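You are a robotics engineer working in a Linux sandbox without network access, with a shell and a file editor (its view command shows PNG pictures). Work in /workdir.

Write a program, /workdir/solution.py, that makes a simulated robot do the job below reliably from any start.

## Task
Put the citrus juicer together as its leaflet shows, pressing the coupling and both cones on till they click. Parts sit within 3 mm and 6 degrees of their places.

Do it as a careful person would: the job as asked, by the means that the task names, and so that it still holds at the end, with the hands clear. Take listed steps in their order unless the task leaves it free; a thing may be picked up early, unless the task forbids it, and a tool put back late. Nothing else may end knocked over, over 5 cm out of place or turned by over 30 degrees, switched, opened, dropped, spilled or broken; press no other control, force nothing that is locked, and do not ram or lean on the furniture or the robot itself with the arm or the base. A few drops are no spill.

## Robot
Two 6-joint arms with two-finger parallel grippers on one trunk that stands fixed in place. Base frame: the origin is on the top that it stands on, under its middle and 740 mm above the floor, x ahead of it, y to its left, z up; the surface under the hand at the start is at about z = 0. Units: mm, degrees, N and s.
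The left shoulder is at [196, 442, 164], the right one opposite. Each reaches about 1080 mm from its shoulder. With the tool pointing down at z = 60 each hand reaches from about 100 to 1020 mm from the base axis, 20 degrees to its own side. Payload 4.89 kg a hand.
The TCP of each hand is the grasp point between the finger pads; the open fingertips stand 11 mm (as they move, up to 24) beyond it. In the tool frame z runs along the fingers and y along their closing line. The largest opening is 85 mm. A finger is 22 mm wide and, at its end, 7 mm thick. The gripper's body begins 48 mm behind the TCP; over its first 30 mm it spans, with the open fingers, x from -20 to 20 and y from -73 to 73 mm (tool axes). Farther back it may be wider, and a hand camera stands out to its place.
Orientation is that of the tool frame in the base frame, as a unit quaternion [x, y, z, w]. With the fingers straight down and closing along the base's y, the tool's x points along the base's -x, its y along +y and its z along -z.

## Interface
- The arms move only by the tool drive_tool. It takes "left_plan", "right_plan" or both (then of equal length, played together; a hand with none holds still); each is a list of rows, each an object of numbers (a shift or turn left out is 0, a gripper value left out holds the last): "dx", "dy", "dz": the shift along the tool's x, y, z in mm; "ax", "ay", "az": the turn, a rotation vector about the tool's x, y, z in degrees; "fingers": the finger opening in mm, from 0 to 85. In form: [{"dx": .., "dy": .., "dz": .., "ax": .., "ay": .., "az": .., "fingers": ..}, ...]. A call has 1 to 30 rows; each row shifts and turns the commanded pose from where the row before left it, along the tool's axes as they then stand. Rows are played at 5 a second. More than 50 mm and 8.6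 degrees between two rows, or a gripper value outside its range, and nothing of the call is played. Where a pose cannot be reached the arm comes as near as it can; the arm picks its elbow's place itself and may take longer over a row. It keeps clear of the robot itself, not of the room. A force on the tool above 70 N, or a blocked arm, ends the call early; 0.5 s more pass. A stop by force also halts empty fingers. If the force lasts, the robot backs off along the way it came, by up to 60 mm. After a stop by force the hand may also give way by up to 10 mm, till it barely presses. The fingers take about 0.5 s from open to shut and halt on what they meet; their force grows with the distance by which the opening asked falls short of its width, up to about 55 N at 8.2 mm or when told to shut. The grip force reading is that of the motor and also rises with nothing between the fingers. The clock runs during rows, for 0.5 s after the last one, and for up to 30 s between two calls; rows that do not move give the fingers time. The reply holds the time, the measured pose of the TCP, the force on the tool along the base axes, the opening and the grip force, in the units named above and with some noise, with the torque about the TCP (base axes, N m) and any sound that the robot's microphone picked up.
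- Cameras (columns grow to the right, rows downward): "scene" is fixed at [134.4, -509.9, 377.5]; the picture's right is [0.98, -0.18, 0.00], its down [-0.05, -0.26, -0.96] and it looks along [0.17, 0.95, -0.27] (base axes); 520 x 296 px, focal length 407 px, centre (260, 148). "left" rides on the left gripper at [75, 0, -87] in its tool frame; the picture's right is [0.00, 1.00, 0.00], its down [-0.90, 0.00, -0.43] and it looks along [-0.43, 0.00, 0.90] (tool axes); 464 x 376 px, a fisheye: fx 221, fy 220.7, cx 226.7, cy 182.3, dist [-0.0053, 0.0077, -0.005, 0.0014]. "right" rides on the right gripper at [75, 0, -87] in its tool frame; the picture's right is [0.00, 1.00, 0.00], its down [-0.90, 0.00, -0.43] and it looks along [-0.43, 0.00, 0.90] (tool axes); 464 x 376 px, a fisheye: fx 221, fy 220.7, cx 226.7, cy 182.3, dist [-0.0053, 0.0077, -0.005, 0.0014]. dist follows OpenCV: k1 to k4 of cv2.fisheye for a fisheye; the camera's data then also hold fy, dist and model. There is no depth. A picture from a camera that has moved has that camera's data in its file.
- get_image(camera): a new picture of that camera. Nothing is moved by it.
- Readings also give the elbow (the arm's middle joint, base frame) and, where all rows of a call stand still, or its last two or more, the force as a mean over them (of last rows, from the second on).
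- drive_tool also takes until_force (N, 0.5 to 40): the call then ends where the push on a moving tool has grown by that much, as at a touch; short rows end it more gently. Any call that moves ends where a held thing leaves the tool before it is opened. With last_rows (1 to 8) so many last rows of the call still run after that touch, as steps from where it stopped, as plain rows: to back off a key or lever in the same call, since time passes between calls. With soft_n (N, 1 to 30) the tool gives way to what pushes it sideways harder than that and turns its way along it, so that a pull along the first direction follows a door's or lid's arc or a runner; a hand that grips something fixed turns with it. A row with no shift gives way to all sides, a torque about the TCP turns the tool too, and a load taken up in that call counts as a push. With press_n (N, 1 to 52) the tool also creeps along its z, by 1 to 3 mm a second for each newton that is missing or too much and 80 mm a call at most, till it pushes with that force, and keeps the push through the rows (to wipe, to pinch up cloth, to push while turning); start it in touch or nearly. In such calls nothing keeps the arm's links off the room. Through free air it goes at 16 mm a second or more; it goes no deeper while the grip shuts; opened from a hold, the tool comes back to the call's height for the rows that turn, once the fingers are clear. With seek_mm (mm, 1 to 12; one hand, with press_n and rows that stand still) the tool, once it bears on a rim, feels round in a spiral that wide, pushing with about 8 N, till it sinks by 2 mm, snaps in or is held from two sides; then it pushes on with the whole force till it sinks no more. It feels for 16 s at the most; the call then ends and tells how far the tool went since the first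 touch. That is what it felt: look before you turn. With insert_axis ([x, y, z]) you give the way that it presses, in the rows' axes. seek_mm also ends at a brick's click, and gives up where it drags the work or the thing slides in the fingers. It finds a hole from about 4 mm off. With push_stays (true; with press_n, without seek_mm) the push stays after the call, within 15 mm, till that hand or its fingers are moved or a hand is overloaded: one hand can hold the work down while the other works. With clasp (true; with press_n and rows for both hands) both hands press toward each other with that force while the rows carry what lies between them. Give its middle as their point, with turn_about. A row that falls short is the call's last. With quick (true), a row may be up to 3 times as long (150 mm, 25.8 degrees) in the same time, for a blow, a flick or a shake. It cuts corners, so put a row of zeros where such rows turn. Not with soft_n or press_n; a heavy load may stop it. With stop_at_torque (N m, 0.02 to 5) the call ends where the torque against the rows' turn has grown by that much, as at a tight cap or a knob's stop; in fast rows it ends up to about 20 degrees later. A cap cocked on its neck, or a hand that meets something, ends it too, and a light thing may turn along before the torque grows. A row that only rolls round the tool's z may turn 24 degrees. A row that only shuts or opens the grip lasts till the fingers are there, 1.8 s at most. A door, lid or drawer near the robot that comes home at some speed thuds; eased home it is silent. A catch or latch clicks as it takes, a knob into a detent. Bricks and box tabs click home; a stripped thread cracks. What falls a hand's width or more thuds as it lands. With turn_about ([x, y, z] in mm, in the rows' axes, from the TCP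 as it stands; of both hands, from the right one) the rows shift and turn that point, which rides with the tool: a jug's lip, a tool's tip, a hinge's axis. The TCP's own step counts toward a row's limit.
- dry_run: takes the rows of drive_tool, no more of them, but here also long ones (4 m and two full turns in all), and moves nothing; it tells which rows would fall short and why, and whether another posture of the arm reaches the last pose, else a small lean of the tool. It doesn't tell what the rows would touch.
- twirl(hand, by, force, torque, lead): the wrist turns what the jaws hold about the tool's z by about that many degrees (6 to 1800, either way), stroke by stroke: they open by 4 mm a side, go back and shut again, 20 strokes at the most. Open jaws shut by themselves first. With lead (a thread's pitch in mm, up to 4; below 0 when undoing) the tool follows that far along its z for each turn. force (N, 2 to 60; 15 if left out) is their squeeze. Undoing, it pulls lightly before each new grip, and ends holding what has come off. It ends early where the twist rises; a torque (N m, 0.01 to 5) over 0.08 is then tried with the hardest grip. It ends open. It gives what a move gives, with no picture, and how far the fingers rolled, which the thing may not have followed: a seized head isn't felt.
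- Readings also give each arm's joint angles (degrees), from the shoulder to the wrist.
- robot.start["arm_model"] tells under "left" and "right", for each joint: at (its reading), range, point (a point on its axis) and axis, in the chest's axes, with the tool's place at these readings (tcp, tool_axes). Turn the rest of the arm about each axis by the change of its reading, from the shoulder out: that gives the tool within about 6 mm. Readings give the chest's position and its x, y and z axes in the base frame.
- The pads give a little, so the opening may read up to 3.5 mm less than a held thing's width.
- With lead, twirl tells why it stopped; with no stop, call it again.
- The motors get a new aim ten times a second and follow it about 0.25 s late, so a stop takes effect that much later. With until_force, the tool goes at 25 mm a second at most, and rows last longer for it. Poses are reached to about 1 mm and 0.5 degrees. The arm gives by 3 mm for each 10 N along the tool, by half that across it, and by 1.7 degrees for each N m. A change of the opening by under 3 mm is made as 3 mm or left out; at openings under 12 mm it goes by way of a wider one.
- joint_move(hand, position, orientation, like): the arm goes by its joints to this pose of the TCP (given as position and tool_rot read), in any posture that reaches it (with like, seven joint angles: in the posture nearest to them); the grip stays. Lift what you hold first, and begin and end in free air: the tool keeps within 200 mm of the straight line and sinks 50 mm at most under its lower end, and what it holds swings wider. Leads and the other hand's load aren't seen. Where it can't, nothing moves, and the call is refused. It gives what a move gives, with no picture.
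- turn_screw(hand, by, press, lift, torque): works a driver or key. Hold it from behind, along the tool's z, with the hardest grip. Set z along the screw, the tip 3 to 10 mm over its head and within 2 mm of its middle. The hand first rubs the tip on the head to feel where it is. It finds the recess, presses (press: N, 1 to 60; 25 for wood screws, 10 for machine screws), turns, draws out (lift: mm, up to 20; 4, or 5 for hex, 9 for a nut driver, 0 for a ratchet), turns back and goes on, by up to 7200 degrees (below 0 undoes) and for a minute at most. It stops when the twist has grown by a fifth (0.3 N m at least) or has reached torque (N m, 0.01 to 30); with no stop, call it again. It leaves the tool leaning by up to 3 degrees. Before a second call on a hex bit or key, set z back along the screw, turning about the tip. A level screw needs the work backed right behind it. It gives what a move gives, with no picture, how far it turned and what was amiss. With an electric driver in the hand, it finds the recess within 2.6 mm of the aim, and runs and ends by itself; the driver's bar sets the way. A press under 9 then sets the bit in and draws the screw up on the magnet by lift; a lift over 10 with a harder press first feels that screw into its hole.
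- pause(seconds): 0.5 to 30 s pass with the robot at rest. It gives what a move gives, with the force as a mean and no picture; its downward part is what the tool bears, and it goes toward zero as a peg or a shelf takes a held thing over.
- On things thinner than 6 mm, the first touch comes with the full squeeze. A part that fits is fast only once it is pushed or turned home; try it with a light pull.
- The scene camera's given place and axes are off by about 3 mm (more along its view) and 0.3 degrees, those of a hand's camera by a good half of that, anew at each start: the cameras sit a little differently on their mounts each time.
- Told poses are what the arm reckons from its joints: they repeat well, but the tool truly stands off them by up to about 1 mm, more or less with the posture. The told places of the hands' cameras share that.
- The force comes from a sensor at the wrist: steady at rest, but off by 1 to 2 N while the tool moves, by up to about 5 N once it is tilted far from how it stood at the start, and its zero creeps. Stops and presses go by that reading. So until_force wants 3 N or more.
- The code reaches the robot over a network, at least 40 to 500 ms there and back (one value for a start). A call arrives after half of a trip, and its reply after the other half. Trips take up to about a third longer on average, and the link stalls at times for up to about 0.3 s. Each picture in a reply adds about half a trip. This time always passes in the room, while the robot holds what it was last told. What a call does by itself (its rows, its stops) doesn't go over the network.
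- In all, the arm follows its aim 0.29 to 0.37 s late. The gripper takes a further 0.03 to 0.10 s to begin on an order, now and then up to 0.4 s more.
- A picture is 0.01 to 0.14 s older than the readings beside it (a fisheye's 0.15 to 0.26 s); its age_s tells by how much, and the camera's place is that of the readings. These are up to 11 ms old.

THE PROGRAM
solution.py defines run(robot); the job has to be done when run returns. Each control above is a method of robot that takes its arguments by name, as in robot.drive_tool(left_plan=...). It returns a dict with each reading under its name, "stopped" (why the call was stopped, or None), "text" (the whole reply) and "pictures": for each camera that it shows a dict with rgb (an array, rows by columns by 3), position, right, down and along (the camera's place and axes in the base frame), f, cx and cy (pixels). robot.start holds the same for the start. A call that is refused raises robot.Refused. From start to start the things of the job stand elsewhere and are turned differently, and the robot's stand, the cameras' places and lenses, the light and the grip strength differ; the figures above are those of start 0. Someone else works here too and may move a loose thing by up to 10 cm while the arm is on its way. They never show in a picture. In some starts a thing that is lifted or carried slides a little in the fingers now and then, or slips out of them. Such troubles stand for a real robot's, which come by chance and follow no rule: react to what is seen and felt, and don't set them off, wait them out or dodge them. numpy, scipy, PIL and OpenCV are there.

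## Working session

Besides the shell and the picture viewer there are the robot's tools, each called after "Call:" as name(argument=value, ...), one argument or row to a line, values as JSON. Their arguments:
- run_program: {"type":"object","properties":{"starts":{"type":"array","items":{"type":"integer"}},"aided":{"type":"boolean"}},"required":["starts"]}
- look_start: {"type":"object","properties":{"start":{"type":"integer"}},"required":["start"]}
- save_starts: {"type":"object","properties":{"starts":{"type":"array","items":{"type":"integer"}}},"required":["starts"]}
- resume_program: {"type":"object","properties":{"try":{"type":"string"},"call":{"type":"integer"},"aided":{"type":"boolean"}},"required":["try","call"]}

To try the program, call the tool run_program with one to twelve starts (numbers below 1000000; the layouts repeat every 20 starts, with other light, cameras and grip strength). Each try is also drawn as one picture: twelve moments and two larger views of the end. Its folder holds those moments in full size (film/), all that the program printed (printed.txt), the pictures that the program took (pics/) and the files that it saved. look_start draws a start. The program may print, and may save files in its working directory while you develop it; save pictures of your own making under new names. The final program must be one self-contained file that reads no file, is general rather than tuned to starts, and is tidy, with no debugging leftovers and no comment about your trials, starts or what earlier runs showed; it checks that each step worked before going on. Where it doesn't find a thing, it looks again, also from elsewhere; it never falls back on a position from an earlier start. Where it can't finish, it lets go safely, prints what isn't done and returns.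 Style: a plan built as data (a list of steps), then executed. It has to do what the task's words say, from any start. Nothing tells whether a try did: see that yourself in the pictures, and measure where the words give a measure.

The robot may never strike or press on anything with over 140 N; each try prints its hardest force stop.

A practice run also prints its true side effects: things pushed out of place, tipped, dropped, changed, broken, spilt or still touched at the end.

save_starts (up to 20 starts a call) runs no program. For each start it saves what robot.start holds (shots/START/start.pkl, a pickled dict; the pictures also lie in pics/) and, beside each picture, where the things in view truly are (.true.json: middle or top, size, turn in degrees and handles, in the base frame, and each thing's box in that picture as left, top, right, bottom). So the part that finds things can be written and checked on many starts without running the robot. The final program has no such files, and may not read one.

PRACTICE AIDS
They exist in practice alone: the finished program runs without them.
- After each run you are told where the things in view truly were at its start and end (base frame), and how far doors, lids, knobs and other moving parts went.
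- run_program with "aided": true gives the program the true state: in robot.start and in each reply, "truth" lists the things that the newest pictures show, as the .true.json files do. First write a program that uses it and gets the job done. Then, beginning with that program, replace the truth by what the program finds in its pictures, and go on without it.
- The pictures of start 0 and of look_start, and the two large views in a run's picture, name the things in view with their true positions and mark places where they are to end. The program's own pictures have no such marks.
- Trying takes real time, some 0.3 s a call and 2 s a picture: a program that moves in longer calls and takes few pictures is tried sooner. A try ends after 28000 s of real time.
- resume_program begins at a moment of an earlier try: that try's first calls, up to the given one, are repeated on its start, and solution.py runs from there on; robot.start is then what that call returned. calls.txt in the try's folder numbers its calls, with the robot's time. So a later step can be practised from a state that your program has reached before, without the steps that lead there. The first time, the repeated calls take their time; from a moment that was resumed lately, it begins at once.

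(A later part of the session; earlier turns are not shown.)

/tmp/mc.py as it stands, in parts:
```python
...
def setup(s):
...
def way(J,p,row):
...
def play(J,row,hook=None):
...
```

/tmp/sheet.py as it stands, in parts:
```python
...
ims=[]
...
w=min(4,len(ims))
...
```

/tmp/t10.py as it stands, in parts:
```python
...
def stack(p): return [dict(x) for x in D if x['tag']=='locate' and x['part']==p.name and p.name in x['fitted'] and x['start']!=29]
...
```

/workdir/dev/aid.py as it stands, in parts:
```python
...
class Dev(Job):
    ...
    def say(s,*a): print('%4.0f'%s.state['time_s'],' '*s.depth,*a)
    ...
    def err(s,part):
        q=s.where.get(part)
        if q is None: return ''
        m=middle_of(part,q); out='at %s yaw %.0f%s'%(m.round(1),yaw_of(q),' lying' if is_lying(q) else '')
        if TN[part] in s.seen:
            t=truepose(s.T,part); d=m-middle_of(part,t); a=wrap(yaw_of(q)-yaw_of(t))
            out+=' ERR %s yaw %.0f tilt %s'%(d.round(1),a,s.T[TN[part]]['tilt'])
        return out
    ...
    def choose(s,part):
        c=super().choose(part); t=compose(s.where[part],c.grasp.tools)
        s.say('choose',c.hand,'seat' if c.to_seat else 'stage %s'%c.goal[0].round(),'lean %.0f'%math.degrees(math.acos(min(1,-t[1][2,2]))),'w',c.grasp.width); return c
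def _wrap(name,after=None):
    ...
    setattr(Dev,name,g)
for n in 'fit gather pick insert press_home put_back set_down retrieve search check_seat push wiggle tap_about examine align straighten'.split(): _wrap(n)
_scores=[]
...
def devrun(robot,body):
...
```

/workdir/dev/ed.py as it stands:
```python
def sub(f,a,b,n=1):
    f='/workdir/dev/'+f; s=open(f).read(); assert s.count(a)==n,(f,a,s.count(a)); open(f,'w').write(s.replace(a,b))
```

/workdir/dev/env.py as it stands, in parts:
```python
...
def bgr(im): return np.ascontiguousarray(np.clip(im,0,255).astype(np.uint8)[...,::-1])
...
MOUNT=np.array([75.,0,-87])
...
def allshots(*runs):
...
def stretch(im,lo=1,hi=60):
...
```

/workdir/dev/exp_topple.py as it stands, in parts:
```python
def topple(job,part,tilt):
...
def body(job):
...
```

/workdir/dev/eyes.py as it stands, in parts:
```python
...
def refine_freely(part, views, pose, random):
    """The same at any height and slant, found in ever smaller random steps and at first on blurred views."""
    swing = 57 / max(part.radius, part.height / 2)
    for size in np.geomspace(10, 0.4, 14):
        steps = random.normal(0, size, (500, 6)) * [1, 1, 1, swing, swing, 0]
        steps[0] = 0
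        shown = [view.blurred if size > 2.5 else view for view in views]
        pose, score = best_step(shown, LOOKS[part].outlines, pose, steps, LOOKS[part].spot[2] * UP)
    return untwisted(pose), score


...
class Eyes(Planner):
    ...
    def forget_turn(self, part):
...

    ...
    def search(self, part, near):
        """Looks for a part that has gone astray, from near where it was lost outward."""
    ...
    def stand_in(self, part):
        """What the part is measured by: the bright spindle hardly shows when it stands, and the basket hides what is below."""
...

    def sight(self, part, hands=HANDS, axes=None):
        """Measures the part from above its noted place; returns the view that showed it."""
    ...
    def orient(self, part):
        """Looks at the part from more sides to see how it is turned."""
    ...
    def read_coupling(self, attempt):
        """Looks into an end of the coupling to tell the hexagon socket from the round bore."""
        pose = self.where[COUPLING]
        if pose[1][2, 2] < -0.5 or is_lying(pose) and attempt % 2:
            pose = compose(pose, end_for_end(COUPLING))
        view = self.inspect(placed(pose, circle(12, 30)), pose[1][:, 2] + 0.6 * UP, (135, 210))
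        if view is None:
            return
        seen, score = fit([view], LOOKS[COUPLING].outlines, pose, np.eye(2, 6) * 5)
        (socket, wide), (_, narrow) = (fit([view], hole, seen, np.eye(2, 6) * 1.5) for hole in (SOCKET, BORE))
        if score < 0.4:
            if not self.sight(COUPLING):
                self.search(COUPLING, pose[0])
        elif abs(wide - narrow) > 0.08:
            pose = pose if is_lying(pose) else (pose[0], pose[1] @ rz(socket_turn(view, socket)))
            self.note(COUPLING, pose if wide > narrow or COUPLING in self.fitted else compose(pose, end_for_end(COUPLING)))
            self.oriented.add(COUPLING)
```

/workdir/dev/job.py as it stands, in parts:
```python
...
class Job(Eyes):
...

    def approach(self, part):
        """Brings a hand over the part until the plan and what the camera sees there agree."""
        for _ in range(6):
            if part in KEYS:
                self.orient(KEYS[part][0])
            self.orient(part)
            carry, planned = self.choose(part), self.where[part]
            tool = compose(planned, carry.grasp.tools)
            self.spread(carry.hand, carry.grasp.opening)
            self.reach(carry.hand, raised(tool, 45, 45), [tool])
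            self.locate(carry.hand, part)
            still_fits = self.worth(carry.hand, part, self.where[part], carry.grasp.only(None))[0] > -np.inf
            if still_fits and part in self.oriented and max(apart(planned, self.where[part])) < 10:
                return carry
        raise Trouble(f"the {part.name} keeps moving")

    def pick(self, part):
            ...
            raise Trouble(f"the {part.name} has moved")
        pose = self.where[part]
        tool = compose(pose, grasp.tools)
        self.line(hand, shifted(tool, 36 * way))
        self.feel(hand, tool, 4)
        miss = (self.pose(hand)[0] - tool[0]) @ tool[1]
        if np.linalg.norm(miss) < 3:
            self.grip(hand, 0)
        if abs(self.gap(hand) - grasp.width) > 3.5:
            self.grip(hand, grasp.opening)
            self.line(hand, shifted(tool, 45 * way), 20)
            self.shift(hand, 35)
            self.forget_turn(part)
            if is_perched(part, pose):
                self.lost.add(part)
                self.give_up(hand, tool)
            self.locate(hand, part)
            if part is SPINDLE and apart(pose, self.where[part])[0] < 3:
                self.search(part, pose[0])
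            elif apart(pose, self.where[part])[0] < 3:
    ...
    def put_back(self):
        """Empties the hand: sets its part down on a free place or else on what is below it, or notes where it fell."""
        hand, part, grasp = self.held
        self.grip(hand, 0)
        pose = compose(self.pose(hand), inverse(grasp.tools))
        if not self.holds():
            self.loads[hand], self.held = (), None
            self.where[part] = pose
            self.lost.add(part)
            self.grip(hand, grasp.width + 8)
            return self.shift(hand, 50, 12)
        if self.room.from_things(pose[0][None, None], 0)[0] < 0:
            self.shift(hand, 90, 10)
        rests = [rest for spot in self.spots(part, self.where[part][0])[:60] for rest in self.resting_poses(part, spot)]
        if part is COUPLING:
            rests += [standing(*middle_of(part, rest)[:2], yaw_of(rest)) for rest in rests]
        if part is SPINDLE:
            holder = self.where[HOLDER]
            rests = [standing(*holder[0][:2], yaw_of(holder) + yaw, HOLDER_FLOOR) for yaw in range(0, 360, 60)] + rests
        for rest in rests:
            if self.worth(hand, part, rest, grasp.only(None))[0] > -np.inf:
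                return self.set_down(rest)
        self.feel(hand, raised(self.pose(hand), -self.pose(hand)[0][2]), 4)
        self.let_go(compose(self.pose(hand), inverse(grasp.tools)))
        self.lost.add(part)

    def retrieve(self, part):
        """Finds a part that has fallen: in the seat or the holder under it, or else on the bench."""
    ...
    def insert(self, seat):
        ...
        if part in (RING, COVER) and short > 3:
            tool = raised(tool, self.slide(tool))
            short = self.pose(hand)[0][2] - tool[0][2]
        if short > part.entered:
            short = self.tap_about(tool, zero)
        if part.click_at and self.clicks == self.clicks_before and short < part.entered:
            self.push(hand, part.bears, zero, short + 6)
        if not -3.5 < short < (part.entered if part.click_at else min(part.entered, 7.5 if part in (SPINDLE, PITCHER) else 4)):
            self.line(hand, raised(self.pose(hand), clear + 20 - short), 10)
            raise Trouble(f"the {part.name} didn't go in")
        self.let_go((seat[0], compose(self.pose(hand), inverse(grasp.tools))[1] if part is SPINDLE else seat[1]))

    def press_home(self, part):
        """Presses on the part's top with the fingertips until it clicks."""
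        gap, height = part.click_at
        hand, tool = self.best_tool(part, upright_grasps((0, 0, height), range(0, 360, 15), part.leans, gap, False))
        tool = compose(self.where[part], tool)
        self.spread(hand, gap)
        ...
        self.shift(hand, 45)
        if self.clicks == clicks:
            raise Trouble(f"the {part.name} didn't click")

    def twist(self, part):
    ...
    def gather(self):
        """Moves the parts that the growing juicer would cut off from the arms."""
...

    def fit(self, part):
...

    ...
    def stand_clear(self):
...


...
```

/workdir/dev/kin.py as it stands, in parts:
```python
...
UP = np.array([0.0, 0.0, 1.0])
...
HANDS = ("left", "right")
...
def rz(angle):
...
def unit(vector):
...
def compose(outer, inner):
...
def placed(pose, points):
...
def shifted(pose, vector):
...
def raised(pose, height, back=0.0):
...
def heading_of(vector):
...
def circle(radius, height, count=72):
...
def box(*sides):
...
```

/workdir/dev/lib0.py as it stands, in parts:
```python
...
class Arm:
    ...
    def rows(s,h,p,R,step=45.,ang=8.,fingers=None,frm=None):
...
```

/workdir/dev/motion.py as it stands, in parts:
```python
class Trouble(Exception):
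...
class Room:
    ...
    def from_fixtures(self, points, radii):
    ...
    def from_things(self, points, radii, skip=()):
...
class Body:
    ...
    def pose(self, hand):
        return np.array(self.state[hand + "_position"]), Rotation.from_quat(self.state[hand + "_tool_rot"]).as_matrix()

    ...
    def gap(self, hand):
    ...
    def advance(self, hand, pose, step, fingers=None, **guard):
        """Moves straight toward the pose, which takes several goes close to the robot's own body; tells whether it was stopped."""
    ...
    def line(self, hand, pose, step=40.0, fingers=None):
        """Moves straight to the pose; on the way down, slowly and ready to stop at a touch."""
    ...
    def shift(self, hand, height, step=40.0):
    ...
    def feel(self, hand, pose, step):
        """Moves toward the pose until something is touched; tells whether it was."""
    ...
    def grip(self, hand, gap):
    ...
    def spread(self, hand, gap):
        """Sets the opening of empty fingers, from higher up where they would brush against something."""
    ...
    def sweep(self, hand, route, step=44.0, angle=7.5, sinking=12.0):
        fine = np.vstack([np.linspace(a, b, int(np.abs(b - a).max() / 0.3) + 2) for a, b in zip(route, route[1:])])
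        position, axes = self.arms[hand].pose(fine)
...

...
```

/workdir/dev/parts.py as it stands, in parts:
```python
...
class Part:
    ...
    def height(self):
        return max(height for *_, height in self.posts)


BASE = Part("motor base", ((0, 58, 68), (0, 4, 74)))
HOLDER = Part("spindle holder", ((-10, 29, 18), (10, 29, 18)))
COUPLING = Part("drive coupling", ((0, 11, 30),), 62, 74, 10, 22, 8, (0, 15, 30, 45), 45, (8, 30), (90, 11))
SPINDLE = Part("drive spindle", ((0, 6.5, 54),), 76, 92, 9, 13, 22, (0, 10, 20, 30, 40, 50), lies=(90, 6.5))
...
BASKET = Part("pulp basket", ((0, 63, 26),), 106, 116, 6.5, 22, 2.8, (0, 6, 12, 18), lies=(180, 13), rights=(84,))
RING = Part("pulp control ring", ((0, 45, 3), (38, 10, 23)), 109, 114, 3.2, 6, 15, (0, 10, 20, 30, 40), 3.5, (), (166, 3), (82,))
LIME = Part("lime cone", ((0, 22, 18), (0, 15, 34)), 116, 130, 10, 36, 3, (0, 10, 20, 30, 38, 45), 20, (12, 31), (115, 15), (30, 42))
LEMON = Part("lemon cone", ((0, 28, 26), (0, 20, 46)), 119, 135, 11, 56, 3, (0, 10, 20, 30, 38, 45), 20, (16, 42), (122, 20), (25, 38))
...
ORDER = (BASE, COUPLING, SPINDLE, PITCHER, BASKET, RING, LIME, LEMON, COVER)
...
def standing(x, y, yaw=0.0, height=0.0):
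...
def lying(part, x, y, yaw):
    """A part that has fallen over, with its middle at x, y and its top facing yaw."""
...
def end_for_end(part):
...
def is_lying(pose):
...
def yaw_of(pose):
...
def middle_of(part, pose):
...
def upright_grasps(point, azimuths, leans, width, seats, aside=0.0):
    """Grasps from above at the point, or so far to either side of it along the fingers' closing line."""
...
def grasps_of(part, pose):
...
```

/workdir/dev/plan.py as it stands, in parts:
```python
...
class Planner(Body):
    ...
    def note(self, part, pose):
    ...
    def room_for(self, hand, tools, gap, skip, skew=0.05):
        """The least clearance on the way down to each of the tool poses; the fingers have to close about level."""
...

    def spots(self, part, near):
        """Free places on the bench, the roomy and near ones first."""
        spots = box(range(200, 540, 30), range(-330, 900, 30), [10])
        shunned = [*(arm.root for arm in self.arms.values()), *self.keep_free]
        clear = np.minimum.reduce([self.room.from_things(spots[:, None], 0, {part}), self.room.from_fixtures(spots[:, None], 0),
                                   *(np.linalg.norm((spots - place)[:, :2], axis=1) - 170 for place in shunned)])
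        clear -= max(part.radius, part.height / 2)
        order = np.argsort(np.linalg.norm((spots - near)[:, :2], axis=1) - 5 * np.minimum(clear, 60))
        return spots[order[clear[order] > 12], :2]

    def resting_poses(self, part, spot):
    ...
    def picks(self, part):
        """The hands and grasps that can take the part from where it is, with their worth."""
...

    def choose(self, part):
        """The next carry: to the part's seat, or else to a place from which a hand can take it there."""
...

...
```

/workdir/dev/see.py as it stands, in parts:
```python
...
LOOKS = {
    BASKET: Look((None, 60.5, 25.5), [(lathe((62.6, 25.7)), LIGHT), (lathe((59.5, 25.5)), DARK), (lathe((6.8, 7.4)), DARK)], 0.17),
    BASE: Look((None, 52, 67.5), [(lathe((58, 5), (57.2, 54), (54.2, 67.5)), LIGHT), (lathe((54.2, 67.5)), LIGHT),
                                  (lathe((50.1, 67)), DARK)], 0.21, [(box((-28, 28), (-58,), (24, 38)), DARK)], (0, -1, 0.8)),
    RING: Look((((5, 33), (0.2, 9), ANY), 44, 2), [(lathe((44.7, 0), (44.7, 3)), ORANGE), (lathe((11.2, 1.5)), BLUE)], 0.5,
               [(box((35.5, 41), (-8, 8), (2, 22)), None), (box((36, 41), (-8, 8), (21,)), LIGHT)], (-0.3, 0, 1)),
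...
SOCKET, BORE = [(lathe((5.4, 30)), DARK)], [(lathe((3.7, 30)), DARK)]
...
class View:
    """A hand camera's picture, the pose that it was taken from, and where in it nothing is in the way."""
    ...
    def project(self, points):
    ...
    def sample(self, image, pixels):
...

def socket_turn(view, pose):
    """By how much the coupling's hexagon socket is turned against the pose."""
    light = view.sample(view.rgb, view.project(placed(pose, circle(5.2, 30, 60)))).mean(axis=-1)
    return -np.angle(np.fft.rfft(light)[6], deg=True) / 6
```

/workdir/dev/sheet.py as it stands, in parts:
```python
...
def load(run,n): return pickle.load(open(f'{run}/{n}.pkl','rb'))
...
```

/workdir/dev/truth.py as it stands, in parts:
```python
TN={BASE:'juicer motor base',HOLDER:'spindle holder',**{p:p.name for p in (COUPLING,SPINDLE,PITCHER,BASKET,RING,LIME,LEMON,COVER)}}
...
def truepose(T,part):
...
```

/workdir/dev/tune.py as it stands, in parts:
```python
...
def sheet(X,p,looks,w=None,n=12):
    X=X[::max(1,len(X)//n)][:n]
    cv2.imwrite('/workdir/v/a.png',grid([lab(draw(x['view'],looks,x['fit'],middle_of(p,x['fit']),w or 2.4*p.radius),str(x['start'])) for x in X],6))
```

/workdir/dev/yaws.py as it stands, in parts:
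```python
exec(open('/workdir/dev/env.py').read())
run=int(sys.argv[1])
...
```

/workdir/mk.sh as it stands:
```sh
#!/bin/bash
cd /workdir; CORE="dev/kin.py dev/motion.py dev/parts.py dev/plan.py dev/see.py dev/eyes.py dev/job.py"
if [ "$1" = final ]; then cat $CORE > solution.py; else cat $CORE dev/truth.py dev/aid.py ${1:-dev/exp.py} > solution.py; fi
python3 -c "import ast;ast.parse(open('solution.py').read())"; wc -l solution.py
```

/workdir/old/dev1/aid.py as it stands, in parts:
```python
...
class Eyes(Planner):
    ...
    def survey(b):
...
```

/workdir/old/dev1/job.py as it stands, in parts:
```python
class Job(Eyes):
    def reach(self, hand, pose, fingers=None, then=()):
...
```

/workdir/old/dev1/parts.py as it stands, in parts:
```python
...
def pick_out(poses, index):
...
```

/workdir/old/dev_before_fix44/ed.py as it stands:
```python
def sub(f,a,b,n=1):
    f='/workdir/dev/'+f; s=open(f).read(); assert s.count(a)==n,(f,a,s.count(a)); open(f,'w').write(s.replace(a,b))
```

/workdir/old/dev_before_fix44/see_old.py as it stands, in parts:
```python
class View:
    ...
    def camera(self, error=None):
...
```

```bash
cd /workdir && cat > /tmp/c.py <<'E'
exec(open('/workdir/dev/env.py').read())
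import os
def V(s): return View(s['pic'],(np.array(s['state'][s['hand']+'_position']),Rotation.from_quat(s['state'][s['hand']+'_tool_rot']).as_matrix()),s.get('mount',MOUNT))
D=[]
for run in range(24,49):
  for st,S in allshots(run):
    for i,s in enumerate(S):
        if 'read_coupling' not in s['tag'] or 'drive coupling' not in s.get('seen',()) or 'where' not in s: continue
        t=truepose(s['truth'],COUPLING); v=V(s); w=s['where']['drive coupling']
        if np.linalg.norm(middle_of(COUPLING,t)-middle_of(COUPLING,w))>5: continue
        ray=unit(v.camera[0]-middle_of(COUPLING,t)); sock=ray@t[1][:,2]>0
        pose=w if ray@w[1][:,2]>0 else compose(w,end_for_end(COUPLING))
        v.shown=np.unpackbits(s['shown'])[:v.shown.size].reshape(v.shown.shape)
        D.append(dict(run=run,st=st,i=i,sock=bool(sock),lying=bool(is_lying(t)),off=math.degrees(math.acos(ray@pose[1][:,2])),s=s,pose=pose))
pickle.dump(D,open('/tmp/coup.pkl','wb'))
import collections; print(collections.Counter((d['sock'],d['lying']) for d in D))
E
python3 /tmp/c.py; cat > /tmp/c2.py <<'E'
exec(open('/workdir/dev/env.py').read())
def V(s):
    v=View(s['pic'],(np.array(s['state'][s['hand']+'_position']),Rotation.from_quat(s['state'][s['hand']+'_tool_rot']).as_matrix()),s.get('mount',MOUNT))
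    v.shown=np.unpackbits(s['shown'])[:v.shown.size].reshape(v.shown.shape); return v
D=pickle.load(open('/tmp/coup.pkl','rb')); rows=[]
if __name__=='__main__':
  for key in ((True,True),(False,True),(True,False),(False,False)):
    E=[d for d in D if (d['sock'],d['lying'])==key]; E=sorted(E,key=lambda d:d['off']); E=E[::max(1,len(E)//10)][:10]; ims=[]
    for d in E:
        v=V(d['s']); p,_=fit([v],LOOKS[COUPLING].outlines,d['pose'],np.eye(2,6)*5)
        g=np.linspace(-12,12,120); P=placed(p,box(g,g,[30]).reshape(120,120,3)[:,:,:]); im=v.sample(v.rgb,v.project(P))
        im=stretch(bgr(im),0.5,70); cv2.putText(im,'%.0f'%d['off'],(2,12),0,.45,(0,0,255),1); ims.append(im)
    rows.append(np.hstack(ims+[np.zeros((120,120,3),np.uint8)]*(10-len(ims))))
  cv2.imwrite('/workdir/v/a.png',np.vstack(rows))
E
python3 /tmp/c2.py
```

```text
Counter({(True, False): 130, (False, True): 85, (True, True): 77})
```

View /workdir/v/a.png

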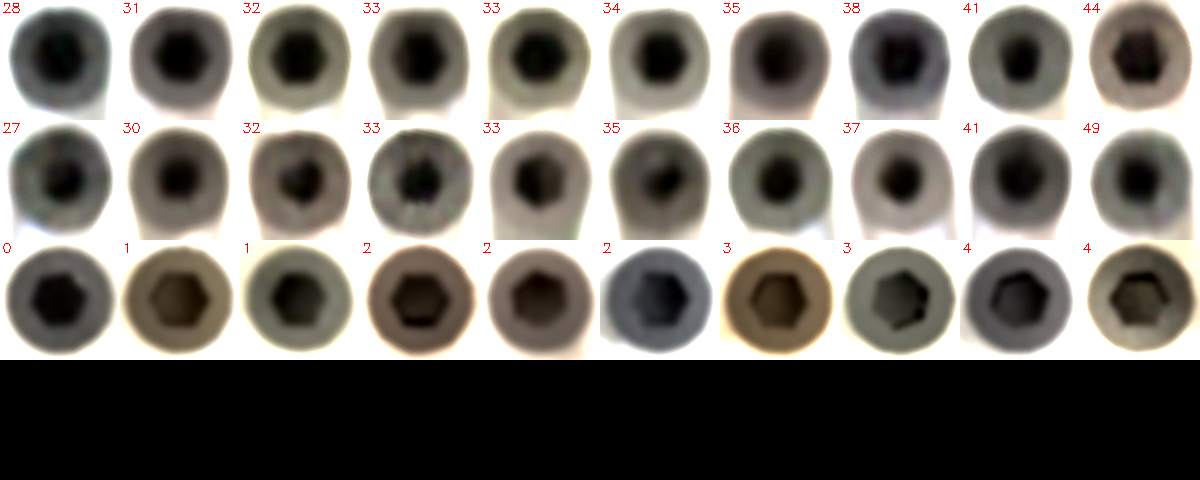

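```bash
cd /workdir && cat > /tmp/c3.py <<'E'
exec(open('/tmp/c2.py').read().replace("__main__","x"))
R=[]
for d in D:
    v=V(d['s']); p,sc=fit([v],LOOKS[COUPLING].outlines,d['pose'],np.eye(2,6)*5)
    (so,wide),(bo,narrow)=(fit([v],h,p,np.eye(2,6)*1.5) for h in (SOCKET,BORE))
    L=lambda r:v.sample(v.rgb,v.project(placed(so,circle(r,30,60)))).mean(-1)
    F=np.abs(np.fft.rfft(L(5.2)))/30; con=L(7.5).mean()-L(3.2).mean(); slope=L(5.7).mean()-L(4.7).mean()
    rs=np.arange(3,7.6,.1); prof=np.array([L(r).mean() for r in rs]); half=rs[np.argmin(np.abs(prof-(prof[0]+prof[-1])/2))]
    tilt=d['s']['truth']['drive coupling']['tilt']
    R.append((d['run'],d['st'],d['sock'] and tilt<170,d['lying'],d['off'],sc,wide-narrow,F[6]/con,F[6]/slope,half,np.linalg.norm(v.camera[0]-p[0])))
R=np.array(R,float)
for so in (1,0):
  for ly in (1,0):
    E=R[(R[:,2]==so)&(R[:,3]==ly)&(R[:,5]>.4)]
    print('socket' if so else 'bore','lying' if ly else 'standing',len(E))
    if len(E):
      for k,n in ((6,'w-n'),(7,'h6/con'),(8,'h6/slope'),(9,'half'),(10,'dist')): print('  ',n,np.percentile(E[:,k],[0,2,10,50,90,98,100]).round(2))
E
python3 /tmp/c3.py
```

```text
socket lying 77
   w-n [-0.28 -0.25  0.02  0.17  0.23  0.25  0.25]
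   h6/con [0.01 0.02 0.04 0.06 0.09 0.1  0.1 ]
   h6/slope [0.04 0.06 0.11 0.17 0.23 0.25 0.26]
   half [4.4  4.55 5.1  5.3  5.4  5.5  5.6 ]
   dist [155.76 157.09 163.51 196.87 219.97 231.33 234.58]
socket standing 129
   w-n [0.01 0.05 0.14 0.21 0.28 0.3  0.31]
   h6/con [0.07 0.07 0.09 0.13 0.19 0.22 0.31]
   h6/slope [0.16 0.17 0.2  0.28 0.35 0.41 0.45]
   half [4.9  5.   5.28 5.7  5.9  6.   6.1 ]
   dist [164.75 165.64 166.83 174.49 186.55 194.42 209.31]
bore lying 85
   w-n [-0.26 -0.25 -0.24 -0.19  0.01  0.13  0.23]
   h6/con [-0.08  0.    0.01  0.02  0.04  0.07  0.11]
   h6/slope [-0.35  0.01  0.02  0.06  0.14  0.19  0.24]
   half [4.3  4.4  4.5  4.7  5.46 6.06 6.3 ]
   dist [158.01 167.87 176.78 200.22 224.5  233.22 235.89]
bore standing 1
   w-n [0.29 0.29 0.29 0.29 0.29 0.29 0.29]
   h6/con [0.01 0.01 0.01 0.01 0.01 0.01 0.01]
   h6/slope [0.01 0.01 0.01 0.01 0.01 0.01 0.01]
   half [5.2 5.2 5.2 5.2 5.2 5.2 5.2]
   dist [204.87 204.87 204.87 204.87 204.87 204.87 204.87]
```

```bash
cd /workdir && python3 - <<'E'
exec(open('/workdir/dev/ed.py').read())
sub('see.py','''def socket_turn(view, pose):
    """By how much the coupling's hexagon socket is turned against the pose."""
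    light = view.sample(view.rgb, view.project(placed(pose, circle(5.2, 30, 60)))).mean(axis=-1)
    return -np.angle(np.fft.rfft(light)[6], deg=True) / 6''','''def hexagon(view, pose):
    """How plainly the hole in the coupling's top has six corners, and by how much they are turned against the pose."""
    rings = placed(pose, np.stack([circle(radius, 30, 60) for radius in (4.7, 5.2, 5.7)]))
    inside, edge, outside = view.sample(view.rgb, view.project(rings)).mean(axis=-1)
    wave = np.fft.rfft(edge)[6] / 30
    return abs(wave) / max((outside - inside).mean(), 0.5), -np.angle(wave, deg=True) / 6''')
sub('eyes.py','''        if score < 0.4:
            if not self.sight(COUPLING):
                self.search(COUPLING, pose[0])
        elif abs(wide - narrow) > 0.08:
            pose = pose if is_lying(pose) else (pose[0], pose[1] @ rz(socket_turn(view, socket)))
            self.note(COUPLING, pose if wide > narrow or COUPLING in self.fitted else compose(pose, end_for_end(COUPLING)))
''','''        corners, angle = hexagon(view, socket)
        for_socket = wide - narrow if is_lying(pose) else 2 * corners - 0.2
        if score < 0.4:
            if not self.sight(COUPLING):
                self.search(COUPLING, pose[0])
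        elif abs(for_socket) > 0.08 and (for_socket > 0 or COUPLING not in self.fitted):
            pose = pose if is_lying(pose) else (pose[0], pose[1] @ rz(angle))
            self.note(COUPLING, pose if for_socket > 0 else compose(pose, end_for_end(COUPLING)))
''')
sub('job.py','''            self.line(hand, raised(self.pose(hand), clear + 20 - short), 10)
            raise Trouble(f"the {part.name} didn't go in")
''','''            self.line(hand, raised(self.pose(hand), clear + 20 - short), 10)
            self.forget_turn(part)
            raise Trouble(f"the {part.name} didn't go in")
        if part in (BASKET, RING):
            # Lower down, the opening fingers would catch on the basket's floor or ledge.
            self.shift(hand, 2.5)
''')
sub('job.py','''        if self.clicks == clicks:
            raise Trouble(f"the {part.name} didn't click")''','''        if self.clicks == clicks:
            self.forget_turn(part)
            raise Trouble(f"the {part.name} didn't click")''')
sub('job.py','''        if abs(self.gap(hand) - grasp.width) > 3.5:
            self.grip(hand, grasp.opening)
''','''        if abs(self.gap(hand) - grasp.width) > 3.5:
            self.shift(hand, 2.5)
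            self.grip(hand, grasp.opening)
''')
sub('motion.py','np.abs(b - a).max() / 0.3)','np.abs(b - a).max() / 0.12)')
E
cat /tmp/g1.py | head -30; cat > /tmp/t1.py <<'E'
exec(open('/tmp/mc.py').read().replace("__name__=='__main__'","0"))
def case(seed,kinds=(LIME,LEMON)):
    rng=np.random.default_rng(seed); s=seed%20; J=setup(s); p=kinds[(seed//20)%len(kinds)]
    class Stop(Exception): pass
    def hook(q):
        if q is p: raise Stop
    try: play(J,[],hook)
    except Stop: pass
    a,b=J.where[p][0][:2],J.where[BASE][0][:2]
    for _ in range(500):
        xy=a+(b-a)*rng.choice([0,0,rng.uniform()])+rng.normal(0,45,2); pose=lying(p,*xy,rng.uniform(0,360)); pt=np.r_[xy,12][None,None]; r=max(p.radius,p.height/2)
        if min(J.room.from_things(pt,r,{p})[0]+4,J.room.from_fixtures(pt,r)[0]+12)>0 and all(math.dist(xy,c[:2])-r>k for c,k in((J.arms['left'].root,75),(J.arms['right'].root,75),(UP,60))) and xy[0]>40: break
    J.note(p,pose); return J,p,pose
if __name__=='__main__':
  bad=[]
  for seed in range(int(sys.argv[1]),int(sys.argv[2])):
    J,p,pose=case(seed); row=[]
    try:
        way(J,p,row)
        if not J.picks(p): J.room.berth=0.0
        J.choose(p)
    except Trouble as e:
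        m=middle_of(p,pose); bad.append(seed); print(seed,p.name,m[:2].round(),'yaw %.0f'%yaw_of(pose),'picks',len(J.picks(p)),'juicer %.0f'%math.dist(m[:2],J.where[BASE][0][:2]),'fix %.0f'%J.room.from_fixtures(m[None,None],0)[0],'roots',[round(math.dist(m[:2],c[:2])) for c in (J.arms['left'].root,J.arms['right'].root,UP)],row,flush=True)
  print(bad)
E
(timeout 560 python3 /tmp/t1.py 0 60 > /tmp/o1 &  timeout 560 python3 /tmp/t1.py 60 120 > /tmp/o2; wait); cat /tmp/o1 /tmp/o2
```

```text
exec(open('/workdir/dev/env.py').read())
class Fake: pass
ORDER=[s[2] for s in PLAN[1:]]
def world(s,S):
    X=[x for x in S if x['tag']=='survey']; T={}
    for x in S[::-1]: T.update(x['truth'])
    R=Fake(); R.start=pickle.load(open(f'/workdir/shots/{s}/start.pkl','rb')); J=Job(R)
    return J,T
if __name__=='__main__':
  for s,S in sorted(allshots(9,10,11),key=lambda e:e[0]):
    J,T=world(s,S); b=truepose(T,BASE); 
    row=[]
    for upto in (2,3,4,8):
        J.room.posts={}; J.note(BASE,b)
        for p in ORDER[:upto]: J.note(p,standing(*b[0][:2],yaw_of(b),p.seat))
        for h in HANDS:
            q=np.array([[a,0,55,55,90,0] for a in range(-170,171,2)],float)
            g=J.arms[h].balls(q,85)[1]; c=J.room.from_things(*g)
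            bad=q[c<0,0]
            if len(bad): row.append(f'{upto}:{h[0]} {bad.min():.0f}..{bad.max():.0f}')
    print(s,J.arms['left'].root.round(),b[0][:2],round(yaw_of(b)),row,J.arms['left'].limits[0])
9 lime cone [264. 554.] yaw -102 picks 0 juicer 93 fix 244 roots [244, 995, 614] ['WAY lemon cone']
21 lemon cone [173. 476.] yaw -133 picks 0 juicer 419 fix 68 roots [126, 903, 506] []
36 lemon cone [196. 403.] yaw -114 picks 0 juicer 206 fix 310 roots [137, 835, 449] []
45 lime cone [516. 590.] yaw 147 picks 0 juicer 154 fix 23 roots [487, 1108, 784] []
51 lime cone [401. 482.] yaw 152 picks 0 juicer 254 fix 80 roots [347, 964, 627] ['WAY lemon cone']
59 lime cone [241. 407.] yaw 37 picks 0 juicer 133 fix 229 roots [181, 846, 473] []
[9, 21, 36, 45, 51, 59]
64 lemon cone [170. 318.] yaw 54 picks 0 juicer 242 fix 331 roots [150, 746, 360] []
78 lemon cone [189. 250.] yaw 134 picks 0 juicer 102 fix 291 roots [214, 682, 313] []
85 lime cone [511. 572.] yaw 64 picks 0 juicer 144 fix 27 roots [476, 1090, 767] []
89 lime cone [275. 456.] yaw -166 picks 0 juicer 113 fix 234 roots [218, 902, 533] []
102 lemon cone [307.  75.] yaw -113 picks 0 juicer 93 fix 210 roots [424, 554, 316] []
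[64, 78, 85, 89, 102]
```

```bash
cd /workdir && python3 - <<'E'
exec(open('/workdir/dev/ed.py').read())
sub('plan.py','''    def spots(self, part, near):
        """Free places on the bench, the roomy and near ones first."""
        spots = box(range(200, 540, 30), range(-330, 900, 30), [10])
        shunned = [*(arm.root for arm in self.arms.values()), *self.keep_free]
        clear = np.minimum.reduce([self.room.from_things(spots[:, None], 0, {part}), self.room.from_fixtures(spots[:, None], 0),
                                   *(np.linalg.norm((spots - place)[:, :2], axis=1) - 170 for place in shunned)])
        clear -= max(part.radius, part.height / 2)
''','''    def elbow_room(self, part, spots):
        """How far the part would be at each spot from other things and from the shoulders."""
        shunned = [*(arm.root for arm in self.arms.values()), *self.keep_free]
        return np.minimum.reduce([self.room.from_things(spots[:, None], 0, {part}), self.room.from_fixtures(spots[:, None], 0),
                                  *(np.linalg.norm((spots - place)[:, :2], axis=1) - 170 for place in shunned)]) - part.size

    def spots(self, part, near):
        """Free places on the bench, the roomy and near ones first."""
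        spots = box(range(200, 540, 30), range(-330, 900, 30), [10])
        clear = self.elbow_room(part, spots)
''')
sub('plan.py','''    def choose(self, part):''','''    def best_nudge(self, part):
        """The best hand, with its first and last pose, to push the part toward more room with the shut fingers."""
        middle, options = middle_of(part, self.where[part]) * [1, 1, 0], []
        tips = upright_grasps((0, 0, 2.5), range(0, 360, 30), (0, 15, 30, 45), 0, False)
        for hand, way in itertools.product(HANDS, circle(1, 0, 24)):
            start, end = (shifted(tips.tools, middle + far * way) for far in (-part.size - 30, 50 - part.size))
            gain = self.elbow_room(part, np.array([middle + 60 * way + 10 * UP]))[0] + 0.1 * min(middle[0] + 60 * way[0] - 200, 0)
            worth = gain + self.room_for(hand, start, 0, ()) + self.room_for(hand, end, 0, {part}) - tips.prices
            options.append((worth.max(), hand, pick_out(start, worth.argmax()), pick_out(end, worth.argmax())))
        worth, *nudge = max(options, key=lambda option: option[0])
        if worth == -np.inf:
            raise Trouble(f"no hand reaches the {part.name}")
        return nudge

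    def choose(self, part):''')
sub('parts.py','''        return max(height for *_, height in self.posts)
''','''        return max(height for *_, height in self.posts)

    @property
    def size(self):
        return max(self.radius, self.height / 2)
''')
sub('eyes.py','57 / max(part.radius, part.height / 2)','57 / part.size')
E
cat > /tmp/t2.py <<'E'
exec(open('/tmp/t1.py').read().replace("if __name__=='__main__':\n  bad","if 0:\n  bad"))
for seed in map(int,sys.argv[1:]):
    J,p,pose=case(seed); row=[]; way(J,p,row); J.room.berth=0.0; t0=time.time()
    try:
        h,a,b=J.best_nudge(p); m=middle_of(p,pose); d=unit(b[0]-a[0]); q=m+60*d; n=0
        for yaw in range(0,360,30):
            J.note(p,lying(p,*q[:2],yaw)); n+=bool(J.picks(p))
        print(seed,p.name,m[:2].round(),h,'dir %.0f'%heading_of(d),'lean %.0f'%math.degrees(math.acos(-a[1][2,2])),'room %.0f -> %.0f'%tuple(J.elbow_room(p,np.array([m,q]))),'reachable after: %d/12'%n,'%.1fs'%(time.time()-t0))
    except Trouble as e: print(seed,e)
E
(python3 /tmp/t2.py 9 21 36 45 51 59 > /tmp/o1 & python3 /tmp/t2.py 64 78 85 89 102 > /tmp/o2; wait); cat /tmp/o1 /tmp/o2
```

```text
9 lime cone [264. 554.] left dir -75 lean 45 room 8 -> -5 reachable after: 1/12 0.5s
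21 lemon cone [173. 476.] left dir 90 lean 45 room -72 -> -36 reachable after: 0/12 0.5s
36 lemon cone [196. 403.] left dir 45 lean 45 room -61 -> -18 reachable after: 12/12 0.8s
45 lime cone [516. 590.] left dir -90 lean 0 room 1 -> 1 reachable after: 3/12 0.5s
51 lime cone [401. 482.] right dir 150 lean 30 room 58 -> 104 reachable after: 8/12 0.7s
59 lime cone [241. 407.] right dir -45 lean 15 room -11 -> 38 reachable after: 12/12 0.8s
64 lemon cone [170. 318.] right dir 15 lean 30 room -48 -> -9 reachable after: 12/12 1.0s
78 lemon cone [189. 250.] right dir -165 lean 45 room 11 -> -2 reachable after: 2/12 0.8s
85 lime cone [511. 572.] left dir 105 lean 15 room 5 -> 19 reachable after: 12/12 0.5s
89 lime cone [275. 456.] right dir 105 lean 30 room 22 -> 13 reachable after: 1/12 0.7s
102 lemon cone [307.  75.] left dir 105 lean 45 room 2 -> 41 reachable after: 12/12 1.1s
```

```bash
cd /workdir && python3 - <<'E'
exec(open('/workdir/dev/ed.py').read())
s=open('/workdir/dev/plan.py').read()
a=s.index('    def best_nudge'); b=s.index('    def choose(self')
s=s[:a]+'''    def prospects(self, part, spot):
        """A rating of the spot by its room and by the share of turns in which the part could be grasped there."""
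        rests = self.resting_poses(part, spot[:2])[::2]
        grasps = grasps_of(part, rests[0])[0]
        share = np.mean([any(self.worth(hand, part, rest, grasps).max() > -np.inf for hand in HANDS) for rest in rests])
        return 100 * share + min(self.elbow_room(part, spot[None])[0], 50) + min(spot[0] - 170, 0)

    def best_nudge(self, part):
        """The best hand, with its first and last pose, to push the part to a better place with the shut fingers."""
        middle, options = middle_of(part, self.where[part]) * [1, 1, 0], []
        tips = upright_grasps((0, 0, 2.5), range(0, 360, 30), (0, 15, 30, 45), 0, False)
        for hand, way, far in itertools.product(HANDS, circle(1, 0, 24), (55, 100)):
            path = middle + np.linspace(30, far, 4)[:, None] * way + 10 * UP
            start, halfway, end = (shifted(tips.tools, middle + (along - part.size) * way) for along in (-30, far / 2, far - 10))
            worth = self.room_for(hand, start, 0, ()) + sum(self.room_for(hand, tools, 0, {part}) for tools in (halfway, end)) - tips.prices
            best = worth.argmax()
            if worth[best] > -np.inf and self.room.from_things(path[None], part.size, {part})[0] > -5:
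                options.append((worth[best] / 3 + self.prospects(part, path[-1]), hand, pick_out(start, best), pick_out(end, best)))
        if not options:
            raise Trouble(f"no hand reaches the {part.name}")
        return max(options, key=lambda option: option[0])[1:]

'''+s[b:]
open('/workdir/dev/plan.py','w').write(s)
E
sed -i 's/q=m+60\*d/far=np.linalg.norm(b[0]-a[0])-20; q=m+far*d/; s/,h,.dir/,h,round(far),'"'"'dir/' /tmp/t2.py
(python3 /tmp/t2.py 9 21 36 45 51 59 > /tmp/o1 & python3 /tmp/t2.py 64 78 85 89 102 > /tmp/o2; wait); cat /tmp/o1 /tmp/o2; cat dev/exp_topple.py
```

```text
9 lime cone [264. 554.] left 55 dir -105 lean 30 room 8 -> 14 reachable after: 3/12 1.6s
21 lemon cone [173. 476.] left 55 dir 90 lean 45 room -72 -> -40 reachable after: 0/12 1.8s
36 lemon cone [196. 403.] left 100 dir 45 lean 45 room -61 -> 5 reachable after: 12/12 3.2s
45 lime cone [516. 590.] left 55 dir -105 lean 45 room 1 -> 14 reachable after: 10/12 1.8s
51 lime cone [401. 482.] right 55 dir 150 lean 30 room 58 -> 101 reachable after: 8/12 3.7s
59 lime cone [241. 407.] right 100 dir -60 lean 15 room -11 -> 59 reachable after: 12/12 3.6s
64 lemon cone [170. 318.] right 100 dir 15 lean 30 room -48 -> 10 reachable after: 12/12 4.4s
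78 lemon cone [189. 250.] right 55 dir 135 lean 45 room 11 -> -39 reachable after: 6/12 2.9s
85 lime cone [511. 572.] left 100 dir 105 lean 15 room 5 -> 28 reachable after: 12/12 1.9s
89 lime cone [275. 456.] right 100 dir 135 lean 15 room 22 -> -12 reachable after: 6/12 3.0s
102 lemon cone [307.  75.] left 100 dir -120 lean 30 room 2 -> 58 reachable after: 12/12 4.4s

def topple(job,part,tilt):
    job.orient(part); pose=job.where[part]; G=grasps_of(part,pose)[0]
    body=np.vstack([body_of(part,standing(0,0)),circle(6.5,20)])
    lean=np.degrees(np.arccos(np.minimum(1,-G.tools[1][:,2,2])))
    for hand in HANDS[::1 if pose[0][1]>100 else -1]:
        w=job.worth(hand,part,pose,G)
        for i in [i for i in np.argsort(-w) if w[i]>-np.inf and lean[i]>lean.max()-1][:6]:
            g=G.only(i); y=g.tools[1][:,1]
            for spot in job.spots(part,np.array([330,job.room.wall-450,0]))[:24:3]:
                for yaw in job.random.permutation(12)*30:
                    for sign in (1,-1):
                        R=rz(yaw)@turn(sign*tilt*y); m=R@(part.height/2*UP)
                        rest=(np.array([spot[0]-m[0],spot[1]-m[1],-(body@R.T)[:,2].min()]),R)
                        if job.worth(hand,part,rest,g.only(None))[0]>-np.inf:
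                            job.choose=lambda p:Carry(hand,g,rest,False)
                            try: job.pick(part)
                            finally: del job.choose
                            tool=compose(rest,g.tools); job.reach(hand,raised(tool,110),[tool]); job.line(hand,raised(tool,25),25); job.feel(hand,raised(tool,-4),2)
                            job.grip(hand,g.width+14); job.loads[hand],job.held=(),None
                            job.line(hand,raised(job.aims[hand],25,60),12); job.shift(hand,60,25)
                            job.note(part,standing(*spot)); job.say('TOPPLED',part.name,spot,'top toward %.0f'%heading_of(R[:,2])); return spot
    job.say('CANNOT TOPPLE',part.name)
def body(job):
    job.survey(); job.gather()
    for part in ORDER[1:]:
        tilt={SPINDLE:90,LIME:100,LEMON:100,RING:100}.get(part)
        if tilt:
            try:
                spot=topple(job,part,tilt)
                if spot is not None:
                    job.room.posts.pop(part); job.where[part]=standing(spot[0]+15,spot[1]-10,0,120); job.lost.add(part)
            except Trouble as e: job.say('Trying (topple)',e)
        job.fit(part)
    job.stand_clear()
def run(robot): devrun(robot,body)
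```

```bash
cd /workdir && python3 - <<'E'
exec(open('/workdir/dev/ed.py').read())
sub('job.py','''            self.orient(part)
            carry, planned = self.choose(part), self.where[part]
''','''            self.orient(part)
            if self.stand_in(part) is part and middle_of(part, self.where[part])[2] < 40 and not self.picks(part):
                self.nudge(part)
                continue
            carry, planned = self.choose(part), self.where[part]
''')
sub('job.py','''    def approach(self, part):''','''    def nudge(self, part):
        """Pushes a part that no grasp reaches along the bench, and finds it again."""
        hand, start, end = self.best_nudge(part)
        way = end[0] - start[0]
        self.spread(hand, 0)
        self.reach(hand, raised(start, 60), [start, end])
        if not self.feel(hand, start, 4):
            self.advance(hand, end, 5, until_force=6)
            self.line(hand, shifted(self.aims[hand], -10 * unit(way)))
        self.shift(hand, 70, 20)
        self.note(part, shifted(self.where[part], way - 20 * unit(way)))
        self.retrieve(part)

    def approach(self, part):''')
s=open('/workdir/dev/aid.py').read().replace("'fit gather pick","'nudge fit gather pick"); open('/workdir/dev/aid.py','w').write(s)
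t=open('/workdir/dev/exp_topple.py').read(); t=t[:t.index('def body')]
t+='''def body(job):
    job.survey(); job.gather(); job.orient(COUPLING)
    job.note(COUPLING,compose(job.where[COUPLING],end_for_end(COUPLING))); job.say('DROP flipped belief')
    for part in ORDER[1:8]:
        if part in (LIME,LEMON):
            try:
                spot=topple(job,part,100)
                if spot is not None:
                    job.room.posts.pop(part); job.where[part]=standing(spot[0]+15,spot[1]-10,0,120); job.retrieve(part)
                    for k in range(2):
                        a=job.T[TN[part]]['centre']; h,s,e=job.best_nudge(part); job.nudge(part); b=job.T[TN[part]]
                        job.say('DROP nudged',part.name,'wanted',(e[0]-s[0]-20*unit(e[0]-s[0])).round()[:2],'got',np.subtract(b['centre'],a)[:2],'tilt',b['tilt'])
            except Trouble as e: job.say('Trying (topple)',e); job.lost.add(part)
        job.fit(part)
    job.stand_clear()
def run(robot): devrun(robot,body)
'''
open('/workdir/dev/exp_nudge.py','w').write(t)
E
./mk.sh dev/exp_nudge.py
```

```text
2158 solution.py
```

Call:
run_program(
  starts=[372,374,376,377],
  aided=true,
)

```text
start 372: the program ran to its end; ended at 1321 s after 789 calls; force stops 0; side effects: none; picture: runs/049_start372/film.png
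truly, at the start (base frame, mm): juicer motor base middle [344.0, 52.0, 37.0], turned -55.0 degrees; drive spindle middle [316.0, 193.0, 31.0], turned -106.0 degrees; juice pitcher middle [456.0, 275.0, 30.0], turned 0.0 degrees; pulp basket middle [561.0, -189.0, 13.0], turned -87.0 degrees; pulp control ring middle [267.0, -250.0, 12.0], turned 81.0 degrees; dust cover middle [264.0, 388.0, 32.0], turned -62.0 degrees; drive coupling middle [280.0, 268.0, 11.0], turned 10.0 degrees; lime cone middle [493.0, 41.0, 17.0], turned 92.0 degrees; lemon cone middle [224.0, 191.0, 23.0], turned -112.0 degrees; citrus juicer leaflet middle [644.0, 112.0, 133.0], turned -91.0 degrees; spindle holder middle [316.0, 193.0, 9.0], turned -106.0 degrees
truly, at the end (base frame, mm): juicer motor base middle [344.0, 52.0, 37.0], turned -55.0 degrees; juice pitcher middle [349.0, 45.0, 92.0], turned -54.0 degrees; pulp basket middle [344.0, 53.0, 119.0], turned -87.0 degrees; pulp control ring middle [344.0, 53.0, 121.0], turned -54.0 degrees; dust cover middle [264.0, 388.0, 32.0], turned -62.0 degrees; drive coupling middle [344.0, 52.0, 77.0], turned -66.0 degrees; lime cone middle [344.0, 52.0, 133.0], turned 101.0 degrees; lemon cone middle [344.0, 52.0, 142.0], turned -24.0 degrees; citrus juicer leaflet middle [644.0, 112.0, 133.0], turned -91.0 degrees; spindle holder middle [316.0, 193.0, 9.0], turned -106.0 degrees

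start 374: the program ran to its end; ended at 787 s after 600 calls; force stops 0; side effects: none; picture: runs/049_start374/film.png
truly, at the start (base frame, mm): juicer motor base middle [410.0, 485.0, 37.0], turned 53.0 degrees; drive spindle middle [277.0, 487.0, 31.0], turned -91.0 degrees; juice pitcher middle [408.0, 679.0, 30.0], turned 11.0 degrees; pulp basket middle [432.0, 277.0, 13.0], turned -176.0 degrees; pulp control ring middle [245.0, 201.0, 12.0], turned -53.0 degrees; dust cover middle [415.0, 837.0, 32.0], turned 77.0 degrees; drive coupling middle [412.0, 156.0, 11.0], turned -141.0 degrees; lime cone middle [259.0, 311.0, 17.0], turned 21.0 degrees; lemon cone middle [289.0, 827.0, 23.0], turned 133.0 degrees; brass thumb nut middle [326.0, -25.0, 8.0], turned -90.0 degrees; stand post middle [276.0, -97.0, 51.0], turned -90.0 degrees; brass thumb nut middle [271.0, -25.0, 8.0], turned -90.0 degrees; glass vase middle [361.0, -155.0, 50.0], turned -90.0 degrees; glass vase middle [441.0, -155.0, 50.0], turned -90.0 degrees; citrus juicer leaflet middle [646.0, 494.0, 133.0], turned -92.0 degrees; stand post middle [276.0, -153.0, 51.0], turned -90.0 degrees
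truly, at the end (base frame, mm): juicer motor base middle [410.0, 485.0, 37.0], turned 53.0 degrees; juice pitcher middle [416.0, 493.0, 92.0], turned 53.0 degrees; pulp basket middle [411.0, 485.0, 119.0], turned -176.0 degrees; pulp control ring middle [411.0, 486.0, 121.0], turned 53.0 degrees; dust cover middle [415.0, 837.0, 32.0], turned 77.0 degrees; lemon cone middle [410.0, 485.0, 142.0], turned 105.0 degrees; citrus juicer leaflet middle [646.0, 494.0, 133.0], turned -92.0 degrees; spindle holder middle [276.0, 486.0, 9.0], turned -91.0 degrees

start 376: the program ran to its end; ended at 892 s after 619 calls; force stops 0; side effects: none; picture: runs/049_start376/film.png
truly, at the start (base frame, mm): juicer motor base middle [402.0, 395.0, 37.0], turned 64.0 degrees; drive spindle middle [259.0, 546.0, 31.0], turned -83.0 degrees; juice pitcher middle [435.0, 566.0, 30.0], turned -10.0 degrees; pulp basket middle [441.0, 194.0, 13.0], turned -89.0 degrees; pulp control ring middle [272.0, 116.0, 12.0], turned -82.0 degrees; dust cover middle [334.0, 759.0, 32.0], turned -105.0 degrees; drive coupling middle [259.0, 327.0, 11.0], turned -89.0 degrees; lime cone middle [152.0, 289.0, 17.0], turned -48.0 degrees; lemon cone middle [208.0, 414.0, 23.0], turned -17.0 degrees; spindle holder middle [259.0, 546.0, 9.0], turned -83.0 degrees; brass thumb nut middle [326.0, -125.0, 8.0], turned -90.0 degrees; brass thumb nut middle [271.0, -125.0, 8.0], turned -90.0 degrees; stand post middle [276.0, -197.0, 51.0], turned -90.0 degrees; glass vase middle [361.0, -255.0, 50.0], turned -90.0 degrees; glass vase middle [441.0, -255.0, 50.0], turned -90.0 degrees; stand post middle [276.0, -253.0, 51.0], turned -90.0 degrees
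truly, at the end (base frame, mm): juicer motor base middle [453.0, 426.0, 37.0], turned 66.0 degrees; juice pitcher middle [458.0, 435.0, 92.0], turned 67.0 degrees; pulp basket middle [454.0, 426.0, 119.0], turned -89.0 degrees; pulp control ring middle [454.0, 427.0, 121.0], turned 66.0 degrees; dust cover middle [334.0, 759.0, 32.0], turned -105.0 degrees; lemon cone middle [453.0, 427.0, 142.0], turned -94.0 degrees; citrus juicer leaflet middle [642.0, 390.0, 133.0], turned -90.0 degrees; spindle holder middle [259.0, 546.0, 9.0], turned -83.0 degrees

start 377: the program ran to its end; ended at 871 s after 614 calls; force stops 0; side effects: none; picture: runs/049_start377/film.png
truly, at the start (base frame, mm): juicer motor base middle [408.0, 391.0, 37.0], turned 45.0 degrees; drive spindle middle [274.0, 549.0, 31.0], turned -87.0 degrees; juice pitcher middle [438.0, 620.0, 30.0], turned 5.0 degrees; pulp basket middle [449.0, 212.0, 13.0], turned -75.0 degrees; pulp control ring middle [265.0, 116.0, 12.0], turned -163.0 degrees; dust cover middle [136.0, 600.0, 32.0], turned 14.0 degrees; drive coupling middle [174.0, 366.0, 11.0], turned -150.0 degrees; lime cone middle [198.0, 243.0, 17.0], turned -19.0 degrees; lemon cone middle [276.0, 366.0, 23.0], turned 88.0 degrees; spindle holder middle [274.0, 549.0, 9.0], turned -87.0 degrees; brass thumb nut middle [326.0, -125.0, 8.0], turned -90.0 degrees; brass thumb nut middle [271.0, -125.0, 8.0], turned -90.0 degrees; stand post middle [276.0, -197.0, 51.0], turned -90.0 degrees; glass vase middle [361.0, -255.0, 50.0], turned -90.0 degrees; glass vase middle [441.0, -255.0, 50.0], turned -90.0 degrees; stand post middle [276.0, -253.0, 51.0], turned -90.0 degrees
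truly, at the end (base frame, mm): juicer motor base middle [408.0, 391.0, 37.0], turned 45.0 degrees; juice pitcher middle [414.0, 398.0, 92.0], turned 44.0 degrees; pulp basket middle [408.0, 392.0, 119.0], turned -75.0 degrees; pulp control ring middle [408.0, 392.0, 121.0], turned 44.0 degrees; dust cover middle [136.0, 600.0, 32.0], turned 14.0 degrees; lemon cone middle [408.0, 391.0, 142.0], turned 121.0 degrees; citrus juicer leaflet middle [640.0, 400.0, 133.0], turned -90.0 degrees; spindle holder middle [274.0, 549.0, 9.0], turned -87.0 degrees
```

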